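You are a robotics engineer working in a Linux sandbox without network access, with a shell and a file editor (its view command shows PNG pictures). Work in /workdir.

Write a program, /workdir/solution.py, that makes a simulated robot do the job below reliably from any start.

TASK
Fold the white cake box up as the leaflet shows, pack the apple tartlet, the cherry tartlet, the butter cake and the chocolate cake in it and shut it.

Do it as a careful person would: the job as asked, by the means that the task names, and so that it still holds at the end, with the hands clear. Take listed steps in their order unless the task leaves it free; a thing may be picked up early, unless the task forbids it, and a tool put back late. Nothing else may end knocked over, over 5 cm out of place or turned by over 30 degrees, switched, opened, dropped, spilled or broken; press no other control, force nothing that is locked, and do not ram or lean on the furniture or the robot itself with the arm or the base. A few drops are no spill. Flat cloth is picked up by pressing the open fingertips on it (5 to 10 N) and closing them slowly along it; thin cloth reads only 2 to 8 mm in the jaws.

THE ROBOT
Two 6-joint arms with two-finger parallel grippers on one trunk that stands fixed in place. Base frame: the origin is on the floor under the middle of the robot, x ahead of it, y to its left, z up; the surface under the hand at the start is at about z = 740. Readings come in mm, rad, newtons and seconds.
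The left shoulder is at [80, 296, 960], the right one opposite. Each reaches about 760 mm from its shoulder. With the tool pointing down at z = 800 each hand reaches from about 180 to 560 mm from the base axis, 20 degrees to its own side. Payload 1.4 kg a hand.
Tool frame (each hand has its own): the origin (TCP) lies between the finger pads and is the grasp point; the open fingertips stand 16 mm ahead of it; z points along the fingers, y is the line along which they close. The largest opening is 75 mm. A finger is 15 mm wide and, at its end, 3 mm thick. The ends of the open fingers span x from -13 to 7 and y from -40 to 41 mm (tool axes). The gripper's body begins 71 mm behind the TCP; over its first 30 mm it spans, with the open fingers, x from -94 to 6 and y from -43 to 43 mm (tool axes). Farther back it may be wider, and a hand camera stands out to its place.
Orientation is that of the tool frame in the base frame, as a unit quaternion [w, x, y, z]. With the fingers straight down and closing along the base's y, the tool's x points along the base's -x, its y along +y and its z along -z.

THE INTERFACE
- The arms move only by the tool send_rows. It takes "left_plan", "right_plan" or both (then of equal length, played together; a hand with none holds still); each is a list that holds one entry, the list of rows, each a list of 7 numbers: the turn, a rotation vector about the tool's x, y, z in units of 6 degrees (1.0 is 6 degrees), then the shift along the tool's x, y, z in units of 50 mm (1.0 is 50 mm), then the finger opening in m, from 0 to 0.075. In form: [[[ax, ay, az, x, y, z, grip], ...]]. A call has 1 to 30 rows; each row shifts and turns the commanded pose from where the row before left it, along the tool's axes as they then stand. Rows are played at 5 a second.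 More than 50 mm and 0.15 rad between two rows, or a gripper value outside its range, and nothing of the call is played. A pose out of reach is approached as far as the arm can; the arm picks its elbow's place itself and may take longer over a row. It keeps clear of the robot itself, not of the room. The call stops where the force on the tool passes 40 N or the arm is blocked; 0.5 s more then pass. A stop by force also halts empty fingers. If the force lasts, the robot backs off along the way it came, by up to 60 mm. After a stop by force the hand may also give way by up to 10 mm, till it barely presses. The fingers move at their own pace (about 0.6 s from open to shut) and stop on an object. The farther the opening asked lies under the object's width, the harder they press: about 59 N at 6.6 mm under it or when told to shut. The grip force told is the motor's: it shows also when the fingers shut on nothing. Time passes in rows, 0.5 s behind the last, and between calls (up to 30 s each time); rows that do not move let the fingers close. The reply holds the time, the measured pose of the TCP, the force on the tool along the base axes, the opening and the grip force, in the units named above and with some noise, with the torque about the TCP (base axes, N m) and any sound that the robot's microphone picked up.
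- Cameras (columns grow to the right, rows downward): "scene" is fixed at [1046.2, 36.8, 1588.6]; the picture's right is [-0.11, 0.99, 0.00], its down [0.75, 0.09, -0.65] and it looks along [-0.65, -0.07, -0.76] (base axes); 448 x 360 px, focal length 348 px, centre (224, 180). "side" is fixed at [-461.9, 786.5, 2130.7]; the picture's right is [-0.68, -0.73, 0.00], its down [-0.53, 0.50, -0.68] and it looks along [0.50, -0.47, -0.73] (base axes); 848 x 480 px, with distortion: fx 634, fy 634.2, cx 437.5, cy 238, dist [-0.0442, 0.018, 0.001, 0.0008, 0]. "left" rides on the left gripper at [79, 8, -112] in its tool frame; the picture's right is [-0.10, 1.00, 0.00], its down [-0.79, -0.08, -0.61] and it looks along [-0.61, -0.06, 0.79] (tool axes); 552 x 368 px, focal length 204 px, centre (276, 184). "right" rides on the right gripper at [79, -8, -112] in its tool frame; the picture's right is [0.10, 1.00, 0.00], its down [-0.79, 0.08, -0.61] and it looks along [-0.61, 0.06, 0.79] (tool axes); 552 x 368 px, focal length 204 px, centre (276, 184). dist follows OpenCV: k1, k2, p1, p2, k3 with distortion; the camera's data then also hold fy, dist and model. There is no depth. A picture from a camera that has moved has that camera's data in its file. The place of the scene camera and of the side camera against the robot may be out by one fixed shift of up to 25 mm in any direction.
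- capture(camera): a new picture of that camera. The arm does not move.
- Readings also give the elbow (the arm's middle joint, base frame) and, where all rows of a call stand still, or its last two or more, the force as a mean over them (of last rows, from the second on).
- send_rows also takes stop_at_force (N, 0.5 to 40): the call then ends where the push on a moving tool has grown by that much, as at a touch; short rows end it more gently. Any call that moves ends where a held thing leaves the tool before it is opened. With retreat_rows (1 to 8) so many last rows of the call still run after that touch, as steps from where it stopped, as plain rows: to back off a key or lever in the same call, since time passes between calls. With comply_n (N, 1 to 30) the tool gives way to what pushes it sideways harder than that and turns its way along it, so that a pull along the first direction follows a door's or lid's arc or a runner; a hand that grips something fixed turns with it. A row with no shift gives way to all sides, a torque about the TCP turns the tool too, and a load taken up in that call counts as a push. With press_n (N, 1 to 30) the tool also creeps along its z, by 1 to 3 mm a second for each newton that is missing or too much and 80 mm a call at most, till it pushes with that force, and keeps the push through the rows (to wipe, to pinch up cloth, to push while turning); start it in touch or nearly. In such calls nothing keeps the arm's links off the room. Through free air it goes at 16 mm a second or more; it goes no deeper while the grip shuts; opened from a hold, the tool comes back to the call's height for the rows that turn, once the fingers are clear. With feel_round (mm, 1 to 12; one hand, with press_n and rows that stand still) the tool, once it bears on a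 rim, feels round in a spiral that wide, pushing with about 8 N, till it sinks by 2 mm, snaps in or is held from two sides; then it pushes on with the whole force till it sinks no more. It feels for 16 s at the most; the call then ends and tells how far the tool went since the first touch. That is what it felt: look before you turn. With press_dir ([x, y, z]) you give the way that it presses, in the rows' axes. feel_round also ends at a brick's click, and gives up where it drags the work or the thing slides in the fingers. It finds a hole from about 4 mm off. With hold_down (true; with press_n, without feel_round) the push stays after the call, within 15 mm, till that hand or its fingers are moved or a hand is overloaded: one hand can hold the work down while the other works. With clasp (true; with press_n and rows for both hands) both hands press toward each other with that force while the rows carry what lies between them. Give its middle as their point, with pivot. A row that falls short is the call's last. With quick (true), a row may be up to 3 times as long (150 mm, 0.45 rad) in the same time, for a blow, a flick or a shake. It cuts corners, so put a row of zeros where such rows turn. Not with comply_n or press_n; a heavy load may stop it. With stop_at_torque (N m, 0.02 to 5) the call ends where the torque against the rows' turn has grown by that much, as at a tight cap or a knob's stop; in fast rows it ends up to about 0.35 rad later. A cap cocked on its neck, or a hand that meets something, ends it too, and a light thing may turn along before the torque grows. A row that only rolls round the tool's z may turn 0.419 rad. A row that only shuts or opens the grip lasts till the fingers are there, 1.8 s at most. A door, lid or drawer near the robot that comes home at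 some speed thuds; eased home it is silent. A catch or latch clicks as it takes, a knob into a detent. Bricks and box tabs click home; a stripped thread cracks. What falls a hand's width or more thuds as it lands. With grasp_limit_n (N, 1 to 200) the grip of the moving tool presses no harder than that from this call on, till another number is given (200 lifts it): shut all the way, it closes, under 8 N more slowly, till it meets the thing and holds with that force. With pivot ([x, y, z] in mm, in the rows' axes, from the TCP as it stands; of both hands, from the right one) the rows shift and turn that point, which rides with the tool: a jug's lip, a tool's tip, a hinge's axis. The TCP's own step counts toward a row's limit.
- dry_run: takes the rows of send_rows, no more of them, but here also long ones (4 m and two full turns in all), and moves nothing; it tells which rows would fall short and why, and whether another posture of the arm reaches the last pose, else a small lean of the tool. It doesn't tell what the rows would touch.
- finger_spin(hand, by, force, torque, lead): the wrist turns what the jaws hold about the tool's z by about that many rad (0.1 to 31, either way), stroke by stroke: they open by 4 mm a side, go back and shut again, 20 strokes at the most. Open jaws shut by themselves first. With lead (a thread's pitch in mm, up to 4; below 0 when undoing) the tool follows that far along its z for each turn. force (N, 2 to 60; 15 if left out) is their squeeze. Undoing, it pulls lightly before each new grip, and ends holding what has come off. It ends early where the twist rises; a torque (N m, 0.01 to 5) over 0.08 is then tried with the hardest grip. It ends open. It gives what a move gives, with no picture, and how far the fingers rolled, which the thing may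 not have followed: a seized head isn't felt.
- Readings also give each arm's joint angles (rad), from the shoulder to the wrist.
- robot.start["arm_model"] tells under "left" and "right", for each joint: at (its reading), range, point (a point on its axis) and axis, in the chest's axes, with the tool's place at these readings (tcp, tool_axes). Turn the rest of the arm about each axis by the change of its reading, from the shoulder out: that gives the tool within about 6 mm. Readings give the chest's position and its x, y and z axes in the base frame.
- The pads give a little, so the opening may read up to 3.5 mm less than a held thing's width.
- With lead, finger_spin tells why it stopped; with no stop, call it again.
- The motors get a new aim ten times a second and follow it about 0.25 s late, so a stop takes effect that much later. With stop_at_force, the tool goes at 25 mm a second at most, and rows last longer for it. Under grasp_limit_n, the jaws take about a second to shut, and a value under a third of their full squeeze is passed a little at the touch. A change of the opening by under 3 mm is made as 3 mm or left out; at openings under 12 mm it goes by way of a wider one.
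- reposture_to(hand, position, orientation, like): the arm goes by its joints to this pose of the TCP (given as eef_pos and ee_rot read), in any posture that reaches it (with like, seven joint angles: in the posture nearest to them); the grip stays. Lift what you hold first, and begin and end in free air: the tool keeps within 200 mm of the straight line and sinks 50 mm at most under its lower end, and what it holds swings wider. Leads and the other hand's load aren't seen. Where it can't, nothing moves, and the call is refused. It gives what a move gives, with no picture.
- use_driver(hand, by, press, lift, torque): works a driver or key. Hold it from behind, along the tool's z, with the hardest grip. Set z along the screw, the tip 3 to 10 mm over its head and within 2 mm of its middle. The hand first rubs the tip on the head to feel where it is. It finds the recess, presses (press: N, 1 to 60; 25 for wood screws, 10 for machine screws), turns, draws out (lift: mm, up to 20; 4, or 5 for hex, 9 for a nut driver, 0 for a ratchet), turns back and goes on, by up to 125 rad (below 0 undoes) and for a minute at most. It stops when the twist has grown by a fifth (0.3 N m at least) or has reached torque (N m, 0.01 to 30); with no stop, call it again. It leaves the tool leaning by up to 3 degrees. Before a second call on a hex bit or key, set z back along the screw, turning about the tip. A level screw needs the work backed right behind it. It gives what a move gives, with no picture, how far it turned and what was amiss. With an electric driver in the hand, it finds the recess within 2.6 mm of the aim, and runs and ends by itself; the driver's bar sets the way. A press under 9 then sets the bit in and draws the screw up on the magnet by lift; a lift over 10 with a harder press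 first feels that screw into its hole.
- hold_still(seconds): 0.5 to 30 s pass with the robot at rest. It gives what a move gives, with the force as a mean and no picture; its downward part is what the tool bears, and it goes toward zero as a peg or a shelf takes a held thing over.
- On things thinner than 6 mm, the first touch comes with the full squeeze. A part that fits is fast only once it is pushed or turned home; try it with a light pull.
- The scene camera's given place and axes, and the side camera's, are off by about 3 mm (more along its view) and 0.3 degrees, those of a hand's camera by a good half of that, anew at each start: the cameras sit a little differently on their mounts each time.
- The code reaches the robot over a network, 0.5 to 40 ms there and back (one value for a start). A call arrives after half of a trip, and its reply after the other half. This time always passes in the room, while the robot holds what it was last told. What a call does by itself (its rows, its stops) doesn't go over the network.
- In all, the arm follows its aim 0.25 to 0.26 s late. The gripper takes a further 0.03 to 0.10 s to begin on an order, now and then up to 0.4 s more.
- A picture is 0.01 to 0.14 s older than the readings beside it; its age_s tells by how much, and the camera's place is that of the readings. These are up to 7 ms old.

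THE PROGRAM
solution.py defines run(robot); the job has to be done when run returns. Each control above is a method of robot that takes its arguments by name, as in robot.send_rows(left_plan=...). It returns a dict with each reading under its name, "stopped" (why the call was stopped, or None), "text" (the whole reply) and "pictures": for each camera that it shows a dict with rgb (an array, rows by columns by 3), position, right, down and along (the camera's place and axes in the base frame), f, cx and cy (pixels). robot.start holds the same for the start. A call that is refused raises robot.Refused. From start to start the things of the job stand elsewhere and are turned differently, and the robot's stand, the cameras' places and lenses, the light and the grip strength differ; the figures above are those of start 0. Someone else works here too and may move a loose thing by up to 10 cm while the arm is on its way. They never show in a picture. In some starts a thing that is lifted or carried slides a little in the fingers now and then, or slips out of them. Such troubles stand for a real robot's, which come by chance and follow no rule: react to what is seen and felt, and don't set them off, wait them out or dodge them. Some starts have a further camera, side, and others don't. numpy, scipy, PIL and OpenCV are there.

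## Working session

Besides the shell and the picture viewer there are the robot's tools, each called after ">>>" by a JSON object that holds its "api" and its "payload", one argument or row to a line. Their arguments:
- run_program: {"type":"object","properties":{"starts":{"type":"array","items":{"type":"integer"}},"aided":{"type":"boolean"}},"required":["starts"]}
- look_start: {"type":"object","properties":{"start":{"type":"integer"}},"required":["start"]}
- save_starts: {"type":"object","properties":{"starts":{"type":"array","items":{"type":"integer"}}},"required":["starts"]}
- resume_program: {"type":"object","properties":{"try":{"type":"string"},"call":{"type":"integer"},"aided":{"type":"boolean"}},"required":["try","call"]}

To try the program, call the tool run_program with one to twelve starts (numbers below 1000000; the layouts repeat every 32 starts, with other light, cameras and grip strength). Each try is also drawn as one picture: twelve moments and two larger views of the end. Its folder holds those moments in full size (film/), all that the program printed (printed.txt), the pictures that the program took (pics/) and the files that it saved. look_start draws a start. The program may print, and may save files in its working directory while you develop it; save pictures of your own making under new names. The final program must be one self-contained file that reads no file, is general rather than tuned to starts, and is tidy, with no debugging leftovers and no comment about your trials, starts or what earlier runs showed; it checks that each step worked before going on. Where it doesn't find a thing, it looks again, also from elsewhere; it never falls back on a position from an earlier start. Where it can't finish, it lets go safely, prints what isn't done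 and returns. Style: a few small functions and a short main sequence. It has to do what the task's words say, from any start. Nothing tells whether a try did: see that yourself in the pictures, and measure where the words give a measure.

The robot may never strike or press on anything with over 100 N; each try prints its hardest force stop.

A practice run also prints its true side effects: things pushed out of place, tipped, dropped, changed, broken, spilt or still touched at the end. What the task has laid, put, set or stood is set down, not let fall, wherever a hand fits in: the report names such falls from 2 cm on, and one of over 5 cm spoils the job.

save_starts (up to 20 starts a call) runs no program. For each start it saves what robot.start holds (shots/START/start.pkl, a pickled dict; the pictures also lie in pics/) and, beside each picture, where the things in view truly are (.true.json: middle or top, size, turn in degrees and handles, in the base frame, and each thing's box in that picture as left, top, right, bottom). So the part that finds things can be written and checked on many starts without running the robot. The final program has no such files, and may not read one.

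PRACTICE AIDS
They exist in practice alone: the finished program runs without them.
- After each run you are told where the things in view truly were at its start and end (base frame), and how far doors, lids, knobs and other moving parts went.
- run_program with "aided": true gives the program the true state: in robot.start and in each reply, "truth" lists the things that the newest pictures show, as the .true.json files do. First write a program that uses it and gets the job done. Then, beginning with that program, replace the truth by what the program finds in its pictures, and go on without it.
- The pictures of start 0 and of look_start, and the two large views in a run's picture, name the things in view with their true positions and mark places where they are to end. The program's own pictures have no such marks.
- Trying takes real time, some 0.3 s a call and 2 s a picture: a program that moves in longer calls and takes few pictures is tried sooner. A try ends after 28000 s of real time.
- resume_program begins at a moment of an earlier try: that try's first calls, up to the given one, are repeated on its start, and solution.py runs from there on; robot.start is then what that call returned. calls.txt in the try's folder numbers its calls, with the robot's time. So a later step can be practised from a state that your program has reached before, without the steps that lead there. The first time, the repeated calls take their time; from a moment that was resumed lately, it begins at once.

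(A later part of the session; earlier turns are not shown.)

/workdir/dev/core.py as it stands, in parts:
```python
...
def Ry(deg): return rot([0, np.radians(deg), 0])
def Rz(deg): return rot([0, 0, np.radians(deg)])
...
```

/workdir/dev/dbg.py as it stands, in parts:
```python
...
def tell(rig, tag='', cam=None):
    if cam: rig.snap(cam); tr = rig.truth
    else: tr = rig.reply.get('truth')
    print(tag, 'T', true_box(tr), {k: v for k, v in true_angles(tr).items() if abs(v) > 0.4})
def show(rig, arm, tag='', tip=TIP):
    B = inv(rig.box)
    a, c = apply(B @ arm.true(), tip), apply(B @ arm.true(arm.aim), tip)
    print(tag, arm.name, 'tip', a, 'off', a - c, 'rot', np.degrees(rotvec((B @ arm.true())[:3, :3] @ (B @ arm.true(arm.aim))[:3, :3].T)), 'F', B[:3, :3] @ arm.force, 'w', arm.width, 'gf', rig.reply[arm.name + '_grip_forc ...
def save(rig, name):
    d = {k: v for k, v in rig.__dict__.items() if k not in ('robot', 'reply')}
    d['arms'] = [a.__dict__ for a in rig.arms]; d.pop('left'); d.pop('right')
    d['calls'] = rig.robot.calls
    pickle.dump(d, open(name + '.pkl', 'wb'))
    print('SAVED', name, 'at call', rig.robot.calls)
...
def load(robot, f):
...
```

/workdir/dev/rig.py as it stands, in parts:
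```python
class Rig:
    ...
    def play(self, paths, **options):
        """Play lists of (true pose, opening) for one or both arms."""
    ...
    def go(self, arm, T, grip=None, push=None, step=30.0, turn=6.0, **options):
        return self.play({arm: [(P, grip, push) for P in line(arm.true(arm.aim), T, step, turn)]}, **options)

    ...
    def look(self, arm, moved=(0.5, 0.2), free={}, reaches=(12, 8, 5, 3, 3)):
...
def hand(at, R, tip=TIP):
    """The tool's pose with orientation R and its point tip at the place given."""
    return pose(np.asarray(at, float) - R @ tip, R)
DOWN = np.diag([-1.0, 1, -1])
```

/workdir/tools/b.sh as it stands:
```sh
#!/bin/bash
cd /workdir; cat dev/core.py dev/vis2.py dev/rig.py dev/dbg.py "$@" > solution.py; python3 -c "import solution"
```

>>> {"api": "resume_program", "payload": {
  "try": "007_start20",
  "call": 17,
  "aided": true
}}

```text
start 20: the program ran to its end; ended at 53 s after 25 calls; force stops 0; side effects: cake box is still touched; picture: runs/009_start20/film.png
truly, at the start (base frame, mm): white cake box middle [403.0, 38.0, 741.0], turned -104.0 degrees; apple tartlet middle [360.0, 291.0, 757.0], turned 1.0 degrees; white cake box inside top [405.0, 38.0, 743.0], turned -104.0 degrees; cherry tartlet middle [359.0, 377.0, 757.0], turned 41.0 degrees; butter cake middle [294.0, -331.0, 757.0], turned -6.0 degrees; chocolate cake middle [380.0, -324.0, 757.0], turned 34.0 degrees; white cake box right side middle [377.0, -69.0, 741.0], turned to 0.0 degrees (shut 90.0, open 0.0); white cake box right front ear middle [280.0, -44.0, 741.0], turned to -0.0 degrees (shut 90.0, open 0.0); white cake box left front ear middle [333.0, 169.0, 741.0], turned to -0.0 degrees (shut 90.0, open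 0.0); white cake box right back ear middle [471.0, -92.0, 741.0], turned to 0.0 degrees (shut 90.0, open 0.0); white cake box front wall middle [308.0, 62.0, 741.0], turned to -0.0 degrees (shut 90.0, open 0.0); white cake box wall top middle [282.0, 68.0, 741.0], turned to -0.0 degrees (shut 90.0, open 0.0); white cake box inner wall middle [257.0, 75.0, 741.0], turned to 0.0 degrees (shut 90.0, open 0.0); white cake box left side middle [430.0, 145.0, 741.0], turned to 0.0 degrees (shut 90.0, open 0.0); white cake box back wall middle [498.0, 15.0, 741.0], turned to -0.0 degrees (shut 90.0, open 0.0); tartlet board middle [359.0, 334.0, 744.0], turned 1.0 degrees
truly, at the end (base frame, mm): white cake box middle [403.0, 38.0, 741.0], turned -104.0 degrees; apple tartlet middle [360.0, 291.0, 757.0], turned 1.0 degrees; white cake box inside top [405.0, 38.0, 743.0], turned -104.0 degrees; cherry tartlet middle [359.0, 377.0, 757.0], turned 41.0 degrees; butter cake middle [294.0, -331.0, 757.0], turned -6.0 degrees; chocolate cake middle [380.0, -324.0, 757.0], turned 34.0 degrees; white cake box left side middle [430.0, 145.0, 741.0], turned to 0.0 degrees (shut 90.0, open 0.0); white cake box right side middle [377.0, -69.0, 742.0], turned to 0.3 degrees (shut 90.0, open 0.0); white cake box front wall middle [308.0, 62.0, 741.0], turned to -0.0 degrees (shut 90.0, open 0.0); white cake box back wall middle [498.0, 15.0, 741.0], turned to 0.0 degrees (shut 90.0, open 0.0); white cake box left back ear middle [524.0, 122.0, 741.0], turned to 0.0 degrees (shut 90.0, open 0.0); white cake box left front ear middle [333.0, 169.0, 742.0], turned to 0.0 degrees (shut 90.0, open 0.0); white cake box right front ear middle [280.0, -44.0, 742.0], turned to 0.0 degrees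 (shut 90.0, open 0.0); white cake box right back ear middle [471.0, -92.0, 742.0], turned to 0.0 degrees (shut 90.0, open 0.0); white cake box wall top middle [282.0, 68.0, 742.0], turned to -0.0 degrees (shut 90.0, open 0.0); white cake box inner wall middle [257.0, 75.0, 742.0], turned to -0.0 degrees (shut 90.0, open 0.0)
truly, parts that move: white cake box right side turns from 90 (shut) to 0 (open) degrees: 0 at the start, 0 to 0.3 on the way, 0.3 at the end; white cake box right front ear turns from 90 (shut) to 0 (open) degrees: -0 at the start, -0 to -0 on the way, 0 at the end; white cake box left front ear turns from 90 (shut) to 0 (open) degrees: -0 at the start, -0 to -0 on the way, 0 at the end; white cake box right back ear turns from 90 (shut) to 0 (open) degrees: 0 at the start, 0 to 0 on the way, 0 at the end; white cake box front wall turns from 90 (shut) to 0 (open) degrees: -0 at the start, -0 to -0 on the way, -0 at the end; white cake box wall top turns from 90 (shut) to 0 (open) degrees: -0 at the start, -0 to -0 on the way, -0 at the end; white cake box inner wall turns from 90 (shut) to 0 (open) degrees: 0 at the start, 0 to 0 on the way, -0 at the end; white cake box left side turns from 90 (shut) to 0 (open) degrees: 0 at the start, 0 to 0 on the way, 0 at the end
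 left tip [-43.   -3.4   1.7] off [-2.9 -3.3 -1.3] rot [-0.4  0.6  0.2] F [ 0.8 -0.3 10.1] w 0.0 gf 38.4 []
over right tip [145.8  -3.2   8.1] off [ 2.9 -3.1  0.2] rot [-0.5 -0.1  0.1] F [ 1.  -0.2  0.4] w 40.0 gf 0.0 []
  look right 169 172 284 dx [-2.9  4.1  2.2 -0.2 -0.2  0.7] box [ 402.    42.6 -103.9]
down right tip [147.3  -3.6  -0.9] off [ 4.3 -3.6 -1.9] rot [-0.5 -0.6 -0.2] F [ 0.6 -0.2  3.1] w 39.8 gf 0.0 []
edge right tip [133.9  -1.4   0.2] off [-0.1 -1.4 -0.7] rot [-0.1  0.1 -0.1] F [ 2.9 -0.5  0.2] w 40.3 gf 1.6 []
 T ([403.0, 38.0, 741.0], -104.0, 0) {}
5 right tip [124.4   2.5  10.6] off [-8.2  2.5  5.5] rot [0.5 1.8 0.3] F [ 1.5 -0.2  0.2] w 40.0 gf 0.0 []
 T ([403.0, 38.0, 741.0], -104.0, 0) {}
10 right tip [119.3   4.3  17.4] off [-11.6   4.3   8.6] rot [1.1 2.6 0.3] F [-0.5 -0.6 -0.5] w 40.0 gf 0.1 []
 T ([403.0, 38.0, 741.0], -104.0, 0) {}
20 right tip [113.8   6.2  25.1] off [-12.6   6.2   9.6] rot [1.5 3.1 0.3] F [-0.4  0.  -0.9] w 40.0 gf 0.2 []
 T ([403.0, 38.0, 741.0], -104.0, 0) {}
30 right tip [109.4   4.4  30.9] off [-11.8   4.4   9.9] rot [1.1 3.1 0.3] F [ 0.6  0.2 -0.5] w 40.0 gf 0.0 []
 T ([403.0, 38.0, 741.0], -104.0, 0) {}
45 right tip [103.2   2.8  35.5] off [-9.9  2.8  8. ] rot [1.  2.9 0.5] F [ 0.5  1.  -0.7] w 40.0 gf 0.0 []
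 T ([403.0, 38.0, 741.0], -104.0, 0) {}
60 right tip [98.6  2.  39.4] off [-6.6  1.9  5.9] rot [0.6 2.1 0.3] F [ 0.8 -0.5 -0.7] w 40.0 gf 0.0 []
 T ([403.0, 38.0, 741.0], -104.0, 0) {}
released T ([403.0, 38.0, 741.0], -104.0, 0) {}
 T ([403.0, 38.0, 741.0], -104.0, 0) {}
```

```bash
cd /workdir; cat > dev/e6.py <<'E'
def run(robot):
    rig = load(robot, '007_start20/cal.pkl')
    L, R = rig.arms
    B0 = Rz(90) @ DOWN
    B = rig.box; W = B[:3, :3]
    w = 40
    f2 = np.array([1, -w / 2, 16])
    def at(x, z, roll, F=(0, 0)):
        return B @ hand([x, 0, z], Ry(roll) @ B0, f2), w, W @ [F[0], 0, F[1]]
    rig.go(R, *at(150, 40, 15))
    H = lambda z: B @ hand([-40, 0, z], Ry(-25) @ B0)
    rig.go(L, H(60), 0); rig.go(L, H(3), step=10); rig.play({L: [(H(3), 0, np.array([0, 0, -f])) for f in (3, 6, 10)]})
    save(rig, 'hold')
    for roll, F, top in ((5, 5, 12), (15, 5, 12), (5, 3, 25), (5, 5, 40)):
        rig.go(R, *at(143, 8, roll), step=10); rig.look(R)
        B = rig.box
        rig.play({R: [at(143, 4, roll), at(143, 1, roll), at(143, 0, roll, (0, -2))]}); show(rig, R, 'down', f2)
        rig.play({R: [at(140, 0, roll, (-1, -2)), at(137, 0, roll, (-2, -2)), at(134, 0, roll, (-3, -2)), at(134, 0, roll, (-F, -2)), at(134, 0, roll, (-F, -2))]}); show(rig, R, 'edge', f2)
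        last = 0
        for th in (top / 2, top):
            rig.play({R: [at(86.5 + 47.5 * np.cos(a), 47.5 * np.sin(a), roll, (-F * np.cos(a), -F * np.sin(a))) for a in np.radians(np.linspace(last, th, 5)[1:])]}); show(rig, R, th, f2); tell(rig, cam='right')
            last = th
        a = np.radians(th)
        rig.go(R, *at(86.5 + 47.5 * np.cos(a), 47.5 * np.sin(a), roll))
        rig.go(R, *at(155, 25, roll), step=10); tell(rig, 'released', cam='right')
    rig.robot.hold_still(seconds=10); tell(rig, cam='scene')
E
tools/b.sh dev/e6.py
```

```text
(no output)
```

>>> {"api": "resume_program", "payload": {
  "try": "007_start20",
  "call": 17,
  "aided": true
}}

```text
start 20: the program ran to its end; ended at 75 s after 50 calls; force stops 0; side effects: cake box is still touched; picture: runs/010_start20/film.png
truly, at the start (base frame, mm): white cake box middle [403.0, 38.0, 741.0], turned -104.0 degrees; apple tartlet middle [360.0, 291.0, 757.0], turned 1.0 degrees; white cake box inside top [405.0, 38.0, 743.0], turned -104.0 degrees; cherry tartlet middle [359.0, 377.0, 757.0], turned 41.0 degrees; butter cake middle [294.0, -331.0, 757.0], turned -6.0 degrees; chocolate cake middle [380.0, -324.0, 757.0], turned 34.0 degrees; white cake box right side middle [377.0, -69.0, 741.0], turned to 0.0 degrees (shut 90.0, open 0.0); white cake box right front ear middle [280.0, -44.0, 741.0], turned to -0.0 degrees (shut 90.0, open 0.0); white cake box left front ear middle [333.0, 169.0, 741.0], turned to -0.0 degrees (shut 90.0, open 0.0); white cake box right back ear middle [471.0, -92.0, 741.0], turned to 0.0 degrees (shut 90.0, open 0.0); white cake box front wall middle [308.0, 62.0, 741.0], turned to -0.0 degrees (shut 90.0, open 0.0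); white cake box wall top middle [282.0, 68.0, 741.0], turned to -0.0 degrees (shut 90.0, open 0.0); white cake box inner wall middle [257.0, 75.0, 741.0], turned to 0.0 degrees (shut 90.0, open 0.0); white cake box left side middle [430.0, 145.0, 741.0], turned to 0.0 degrees (shut 90.0, open 0.0); white cake box back wall middle [498.0, 15.0, 741.0], turned to -0.0 degrees (shut 90.0, open 0.0); tartlet board middle [359.0, 334.0, 744.0], turned 1.0 degrees
truly, at the end (base frame, mm): white cake box middle [403.0, 39.0, 741.0], turned -104.0 degrees; apple tartlet middle [360.0, 291.0, 757.0], turned 1.0 degrees; white cake box inside top [405.0, 38.0, 743.0], turned -104.0 degrees; cherry tartlet middle [359.0, 377.0, 757.0], turned 41.0 degrees; butter cake middle [294.0, -331.0, 757.0], turned -6.0 degrees; chocolate cake middle [380.0, -324.0, 757.0], turned 34.0 degrees; white cake box right side middle [377.0, -68.0, 742.0], turned to 0.1 degrees (shut 90.0, open 0.0); white cake box left side middle [430.0, 146.0, 742.0], turned to 0.0 degrees (shut 90.0, open 0.0); white cake box front wall middle [308.0, 62.0, 742.0], turned to 0.0 degrees (shut 90.0, open 0.0); white cake box back wall middle [498.0, 15.0, 741.0], turned to 0.0 degrees (shut 90.0, open 0.0); white cake box right front ear middle [280.0, -44.0, 742.0], turned to 0.0 degrees (shut 90.0, open 0.0); white cake box right back ear middle [471.0, -91.0, 742.0], turned to 0.0 degrees (shut 90.0, open 0.0); white cake box left back ear middle [524.0, 122.0, 742.0], turned to 0.0 degrees (shut 90.0, open 0.0); white cake box left front ear middle [333.0, 170.0, 742.0], turned to 0.0 degrees (shut 90.0, open 0.0); white cake box wall top middle [282.0, 69.0, 742.0], turned to -0.0 degrees (shut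 90.0, open 0.0); white cake box inner wall middle [257.0, 75.0, 742.0], turned to -0.0 degrees (shut 90.0, open 0.0)
truly, parts that move: white cake box right side turns from 90 (shut) to 0 (open) degrees: 0 at the start, 0 to 5.8 on the way, 0.1 at the end; white cake box right front ear turns from 90 (shut) to 0 (open) degrees: -0 at the start, -0 to -0 on the way, 0 at the end; white cake box left front ear turns from 90 (shut) to 0 (open) degrees: -0 at the start, -0 to -0 on the way, 0 at the end; white cake box right back ear turns from 90 (shut) to 0 (open) degrees: 0 at the start, 0 to 0 on the way, 0 at the end; white cake box front wall turns from 90 (shut) to 0 (open) degrees: -0 at the start, -0 to -0 on the way, 0 at the end; white cake box wall top turns from 90 (shut) to 0 (open) degrees: -0 at the start, -0 to -0 on the way, -0 at the end; white cake box inner wall turns from 90 (shut) to 0 (open) degrees: 0 at the start, 0 to 0 on the way, -0 at the end; white cake box left side turns from 90 (shut) to 0 (open) degrees: 0 at the start, 0 to 0 on the way, 0 at the end
2.3 []
6.0 right tip [132.4  -0.1   1.3] off [-1.3 -0.  -3.7] rot [ 0.1  0.3 -0.3] F [ 5.4  0.6 -1.3] w 40.5 gf 2.1 []
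 T ([403.0, 38.0, 741.0], -104.0, 0) {'sideR': 1.4}
12 right tip [132.3   0.2   4.5] off [-0.6  0.2 -5.4] rot [ 0.1  0.2 -0.3] F [ 4.3  0.3 -2.8] w 40.5 gf 1.3 []
 T ([403.0, 38.0, 741.0], -104.0, 0) {'sideR': 5.0}
released T ([403.0, 38.0, 741.0], -104.0, 0) {'sideR': 1.0}
  look right 156 158 277 dx [ 0.1 -0.3  0.5  0.1 -0.   0.1] box [ 401.7   42.3 -103.9]
down right tip [148.4  -3.8  -1.3] off [ 5.5 -3.7 -1.3] rot [-0.5 -0.5  0.1] F [-0.6 -0.2  6.3] w 39.8 gf 0.1 []
edge right tip [132.   -1.6  -0.1] off [-1.9 -1.5 -0.1] rot [-0.2  0.8 -0.1] F [ 5.9 -0.9  0.2] w 40.5 gf 2.1 []
6.0 right tip [131.7  -1.2   2.1] off [-2.  -1.1 -2.8] rot [-0.4  0.7 -0.1] F [ 3.9  0.6 -1.8] w 40.5 gf 1.8 []
 T ([403.0, 38.0, 741.0], -104.0, 0) {'sideR': 2.0}
12 right tip [131.6  -1.2   5. ] off [-1.3 -1.1 -4.9] rot [-0.2  0.6 -0. ] F [ 3.2 -0.5 -3.2] w 40.5 gf 1.9 []
 T ([403.0, 38.0, 741.0], -104.0, 0) {'sideR': 5.3}
released T ([403.0, 38.0, 741.0], -104.0, 0) {'sideR': 0.7}
  look right 144 145 254 dx [-0.5  0.8  0.5 -0.1 -0.1  0.2] box [ 401.3   42.7 -103.9]
down right tip [144.5   1.6  -1.1] off [ 1.6  1.6 -1.1] rot [ 0.3 -0.2 -0.5] F [-1.3  1.8  3.9] w 40.0 gf 0.2 []
edge right tip [133.4   1.5  -1. ] off [-0.5  1.6 -1. ] rot [ 0.4  0.3 -0.5] F [ 4.2 -2.5  0. ] w 40.3 gf 0.7 []
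12.5 right tip [133.    1.9   5. ] off [ 0.1  1.9 -5.3] rot [ 0.6  0.  -0.4] F [ 1.4  0.7 -1.9] w 40.3 gf 1.3 []
 T ([403.0, 39.0, 741.0], -104.0, 0) {'sideR': 5.8}
25 right tip [118.4   5.5  18.8] off [-11.1   5.5  -1.3] rot [ 1.5  2.6 -0.2] F [-0.7  0.4 -1.3] w 40.0 gf 0.0 []
 T ([403.0, 39.0, 741.0], -104.0, 0) {'sideR': 0.6}
released T ([403.0, 39.0, 741.0], -104.0, 0) {'sideR': 0.6}
  look right 136 137 253 dx [-0.8  0.5  0.2  0.  -0.1  0. ] box [ 401.1   43.1 -103.9]
down right tip [146.7   0.3  -1.1] off [ 3.8  0.3 -1.1] rot [ 0.4 -0.4  0. ] F [0.5 0.8 0.9] w 40.0 gf 0.1 []
edge right tip [133.    0.7  -0.5] off [-0.9  0.7 -0.5] rot [ 0.3  0.4 -0.1] F [5.2 0.1 1.7] w 40.5 gf 2.1 []
20.0 right tip [123.    2.4  11.1] off [-8.1  2.4 -5.2] rot [ 0.6  1.6 -0.3] F [ 1.6  0.2 -1.9] w 40.0 gf 0.1 []
 T ([403.0, 39.0, 741.0], -104.0, 0) {}
40 right tip [104.5   5.8  28.2] off [-18.3   5.9  -2.3] rot [ 1.3  4.  -0.3] F [-0.2  0.3 -1.2] w 40.0 gf 0.0 []
 T ([403.0, 39.0, 741.0], -104.0, 0) {}
released T ([403.0, 39.0, 741.0], -104.0, 0) {}
 T ([403.0, 39.0, 741.0], -104.0, 0) {}
```

```bash
cd /workdir && ls -la . dev tools runs && cat dev/core.py
```

```text
.:
total 64
drwxr-xr-x  9 agent agent  4096 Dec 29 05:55 .
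drwxr-xr-x 22 root  root   4096 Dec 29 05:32 ..
drwxr-xr-x  2 agent agent  4096 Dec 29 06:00 dev
drwxr-xr-x  2 agent agent  4096 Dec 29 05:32 pics
drwxr-xr-x 11 agent agent  4096 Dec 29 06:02 runs
drwxr-xr-x 34 agent agent  4096 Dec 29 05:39 shots
-rw-r--r--  1 agent agent 20571 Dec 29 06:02 solution.py
drwxr-xr-x  3 agent agent  4096 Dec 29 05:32 start0
drwxr-xr-x  2 agent agent  4096 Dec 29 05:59 tools
drwxr-xr-x  2 agent agent  4096 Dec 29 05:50 view

dev:
total 76
drwxr-xr-x 2 agent agent 4096 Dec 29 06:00 .
drwxr-xr-x 9 agent agent 4096 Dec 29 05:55 ..
-rw-r--r-- 1 agent agent 2938 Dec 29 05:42 base.py
-rw-r--r-- 1 agent agent 5679 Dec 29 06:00 core.py
-rw-r--r-- 1 agent agent 2197 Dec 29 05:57 dbg.py
-rw-r--r-- 1 agent agent 1157 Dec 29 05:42 e1.py
-rw-r--r-- 1 agent agent 1395 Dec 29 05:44 e2.py
-rw-r--r-- 1 agent agent 1109 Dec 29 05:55 e3.py
-rw-r--r-- 1 agent agent 1674 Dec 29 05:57 e4.py
-rw-r--r-- 1 agent agent  964 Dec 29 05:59 e5.py
-rw-r--r-- 1 agent agent 1505 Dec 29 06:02 e6.py
-rw-r--r-- 1 agent agent 1651 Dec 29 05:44 kin.py
-rw-r--r-- 1 agent agent 4181 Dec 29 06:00 rig.py
-rw-r--r-- 1 agent agent 7181 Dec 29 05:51 vis.py
-rw-r--r-- 1 agent agent 7009 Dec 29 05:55 vis2.py

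runs:
total 44
drwxr-xr-x 11 agent agent 4096 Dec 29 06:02 .
drwxr-xr-x  9 agent agent 4096 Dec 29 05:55 ..
drwxr-xr-x  4 agent agent 4096 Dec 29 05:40 003_start0
drwxr-xr-x  4 agent agent 4096 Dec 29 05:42 004_start0
drwxr-xr-x  4 agent agent 4096 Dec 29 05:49 005_start20
drwxr-xr-x  4 agent agent 4096 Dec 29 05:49 005_start8
drwxr-xr-x  4 agent agent 4096 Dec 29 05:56 006_start20
drwxr-xr-x  4 agent agent 4096 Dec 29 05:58 007_start20
drwxr-xr-x  4 agent agent 4096 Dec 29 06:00 008_start20
drwxr-xr-x  4 agent agent 4096 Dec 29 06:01 009_start20
drwxr-xr-x  4 agent agent 4096 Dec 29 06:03 010_start20

tools:
total 56
drwxr-xr-x 2 agent agent 4096 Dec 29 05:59 .
drwxr-xr-x 9 agent agent 4096 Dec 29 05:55 ..
-rw-r--r-- 1 agent agent 1140 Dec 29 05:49 an1.py
-rw-r--r-- 1 agent agent  608 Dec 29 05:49 an2.py
-rw-r--r-- 1 agent agent 1894 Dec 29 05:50 an3.py
-rw-r--r-- 1 agent agent 2764 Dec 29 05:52 an4.py
-rw-r--r-- 1 agent agent 3413 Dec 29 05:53 an5.py
-rw-r--r-- 1 agent agent  751 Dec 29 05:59 an6.py
-rwxr-xr-x 1 agent agent  124 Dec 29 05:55 b.sh
-rw-r--r-- 1 agent agent 1120 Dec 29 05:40 geom.py
-rwxr-xr-x 1 agent agent  792 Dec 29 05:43 m.py
-rw-r--r-- 1 agent agent  826 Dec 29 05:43 ortho.py
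-rw-r--r-- 1 agent agent  766 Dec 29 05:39 summ.py
-rw-r--r-- 1 agent agent 1044 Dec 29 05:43 util.py
import cv2
import numpy as np

HANDS = ('left', 'right')
EYE = np.eye(3)
TIP = np.array([1.0, 0, 16])

def rot(v):
    return cv2.Rodrigues(np.asarray(v, float))[0]
def rotvec(R):
    return cv2.Rodrigues(np.ascontiguousarray(R))[0].ravel()
def Rx(deg): return rot([np.radians(deg), 0, 0])
def Ry(deg): return rot([0, np.radians(deg), 0])
def Rz(deg): return rot([0, 0, np.radians(deg)])
def pose(p, R=EYE):
    T = np.eye(4)
    T[:3, :3], T[:3, 3] = R, p
    return T
def inv(T):
    return pose(-T[:3, :3].T @ T[:3, 3], T[:3, :3].T)
def apply(T, X):
    return np.asarray(X) @ T[:3, :3].T + T[:3, 3]
def nudge(T, v):
    return T @ pose(v[:3], rot(np.radians(v[3:6])))
def gap(A, B):
    """The nudge (mm, degrees) that takes pose A to pose B."""
    D = inv(A) @ B
    return np.r_[D[:3, 3], np.degrees(rotvec(D[:3, :3]))]
def upright(M):
    u, _, vt = np.linalg.svd(np.array(M, float))
    return u @ vt
def line(A, B, step=30.0, turn=6.0):
    d = gap(A, B)
    n = int(max(np.linalg.norm(d[:3]) / step, np.linalg.norm(d[3:]) / turn)) + 1
    return [nudge(A, d * (k + 1) / n) for k in range(n)]

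class Arm:
    # spread of: joint offsets, sag per N m, play of the wrist, gain of two joints, base, camera mount, what is left at a picture
    SPREAD = np.r_[[1, 1.5, 1.5, 2.5, 2.5, 4], [0.07, 0.1, 0.3, 0.4], 0.3, [1.0, 0.5], [4, 4, 4, 0.6, 1, 0.3], [1.7] * 3, [0.2] * 3, [0.9] * 3, [0.2] * 3]
    MEAN = np.r_[[0] * 6, [0.03, 0.05, 0.5, 0.5], 0.25, [0, 0], [0] * 18]
    STIFFNESS = np.array([80, 80, 80, 10, 10, 10])
    MASS = (0, 1.5, 1.0, 0.47, 0.37, 0.55)

    def __init__(self, start, name):
        model = start['arm_model'][name]
        self.name = name
        self.used = [i for i, a in enumerate(model['axis']) if np.any(a)]
        chest = pose(start['chest position'], upright(start['chest axes']).T)
        self.at, self.range, point, axis = (np.array(model[k], float)[self.used] for k in ('at', 'range', 'point', 'axis'))
        self.point, self.axis = apply(chest, point), axis @ chest[:3, :3].T / np.linalg.norm(axis, axis=1)[:, None]
        self.tool = chest @ pose(model['tcp'], upright(model['tool_axes']).T)
        self.errors = self.MEAN.copy()
        self.friction = np.radians([0.18, 0.7, 0.5, 0.33, 0.38, 0.42])
        self.droop = np.radians([0, 0.3, -0.3, 0, 0, 0])
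        self.hear(start)
        self.rebase()
        self.grip = self.width

    def chain(self, q):
        T, pts, axes = np.eye(4), np.zeros((6, 3)), np.zeros((6, 3))
        for i in range(6):
            R = rot(self.axis[i] * (q[i] - self.at[i]))
            pts[i], axes[i] = apply(T, self.point[i]), T[:3, :3] @ self.axis[i]
            T = T @ pose(self.point[i] - R @ self.point[i], R)
        return T @ self.tool, pts, axes

    def solve(self, T, q, tries=20):
        for _ in range(tries):
            A, pts, axes = self.chain(q)
            e = np.r_[T[:3, 3] - A[:3, 3], 200 * rotvec(T[:3, :3] @ A[:3, :3].T)]
            if np.abs(e).max() < 0.05:
                break
            J = np.c_[np.cross(axes, A[:3, 3] - pts), 200 * axes].T
            d = np.linalg.solve(J.T @ J + 4 * np.eye(6), J.T @ e)
            q = np.clip(q + d / max(1, np.abs(d).max() / 0.4), *self.range.T)
        return q, np.linalg.norm(e)

    def bend(self, q, x):
        T, pts, axes = self.chain(q)
        mid = np.r_[(pts[:-1] + pts[1:]) / 2, [apply(T, [-40, 0, -100])]]
        load = np.array([np.cross(self.MASS[j:] @ (mid[j:] - pts[j]), [0, 0, -9.81e-3]) @ axes[j] for j in range(6)])
        d = x[:6].copy()
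        d[1:5] += x[6:10] * load[1:5]
        d[3] += x[10] * np.tanh(load[3] / 0.05)
        d[[0, 4]] += x[11:13] * (q[[0, 4]] - [0.5, 1.57])
        return np.radians(d)

    def base(self, x):
        return nudge(pose(self.point[0]), x[13:19]) @ pose(-self.point[0])

    def true(self, q=None, x=None):
        q, x = self.q if q is None else q, self.errors if x is None else x
        return nudge(self.base(x) @ self.chain(q + self.bend(q, x))[0], x[25:31])

    def joints_for(self, T, q):
        x = self.errors
        T = inv(self.base(x)) @ T @ inv(nudge(np.eye(4), x[25:31]))
        real, miss = self.solve(T, q + self.bend(q, x))
        return real - self.bend(real, x), miss

    def hear(self, reply):
        n = self.name
        w, *v = reply[n + '_ee_rot']
        self.read = pose(reply[n + '_eef_pos'], rot(2 * np.arctan2(np.linalg.norm(v), w) * np.array(v) / np.linalg.norm(v)))
        q = np.array(reply[n + '_joint angles'])[self.used]
        self.q = (q + self.solve(self.read, q, 3)[0]) / 2
        self.width, self.force = reply[n + '_width'], np.array(reply[n + '_force'])

    def rebase(self):
        self.sent, self.aim, self.lead, self.trim = self.read, self.q, np.zeros(6), np.zeros(6)

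    def row(self, q, grip, push=None):
        """The row that takes the joints to q, led by what friction holds them back and by what makes the tips push with that force."""
        give = 0
        if push is not None:
            T, pts, axes = self.chain(q)
            give = np.cross(axes, apply(T, TIP) - pts) @ push / 1000 / self.STIFFNESS
        self.lead = np.clip(self.lead + (q - self.aim) / 0.006, -1, 1)
        self.trim = self.trim * np.exp(-np.abs(q - self.aim) / 0.1)
        self.aim, self.grip = q, self.grip if grip is None else grip
        T = self.chain(np.clip(q + self.lead * self.friction - self.droop + self.trim + give, *self.range.T))[0]
        d = gap(self.sent, T)
        d /= max(1, np.linalg.norm(d[:3]) / 49, np.linalg.norm(d[3:]) / 8.5)
        self.sent = nudge(self.sent, d)
        return [*map(float, d[3:] / 6), *map(float, d[:3] / 50), float(np.clip(self.grip, 0, 75) / 1000)]
```

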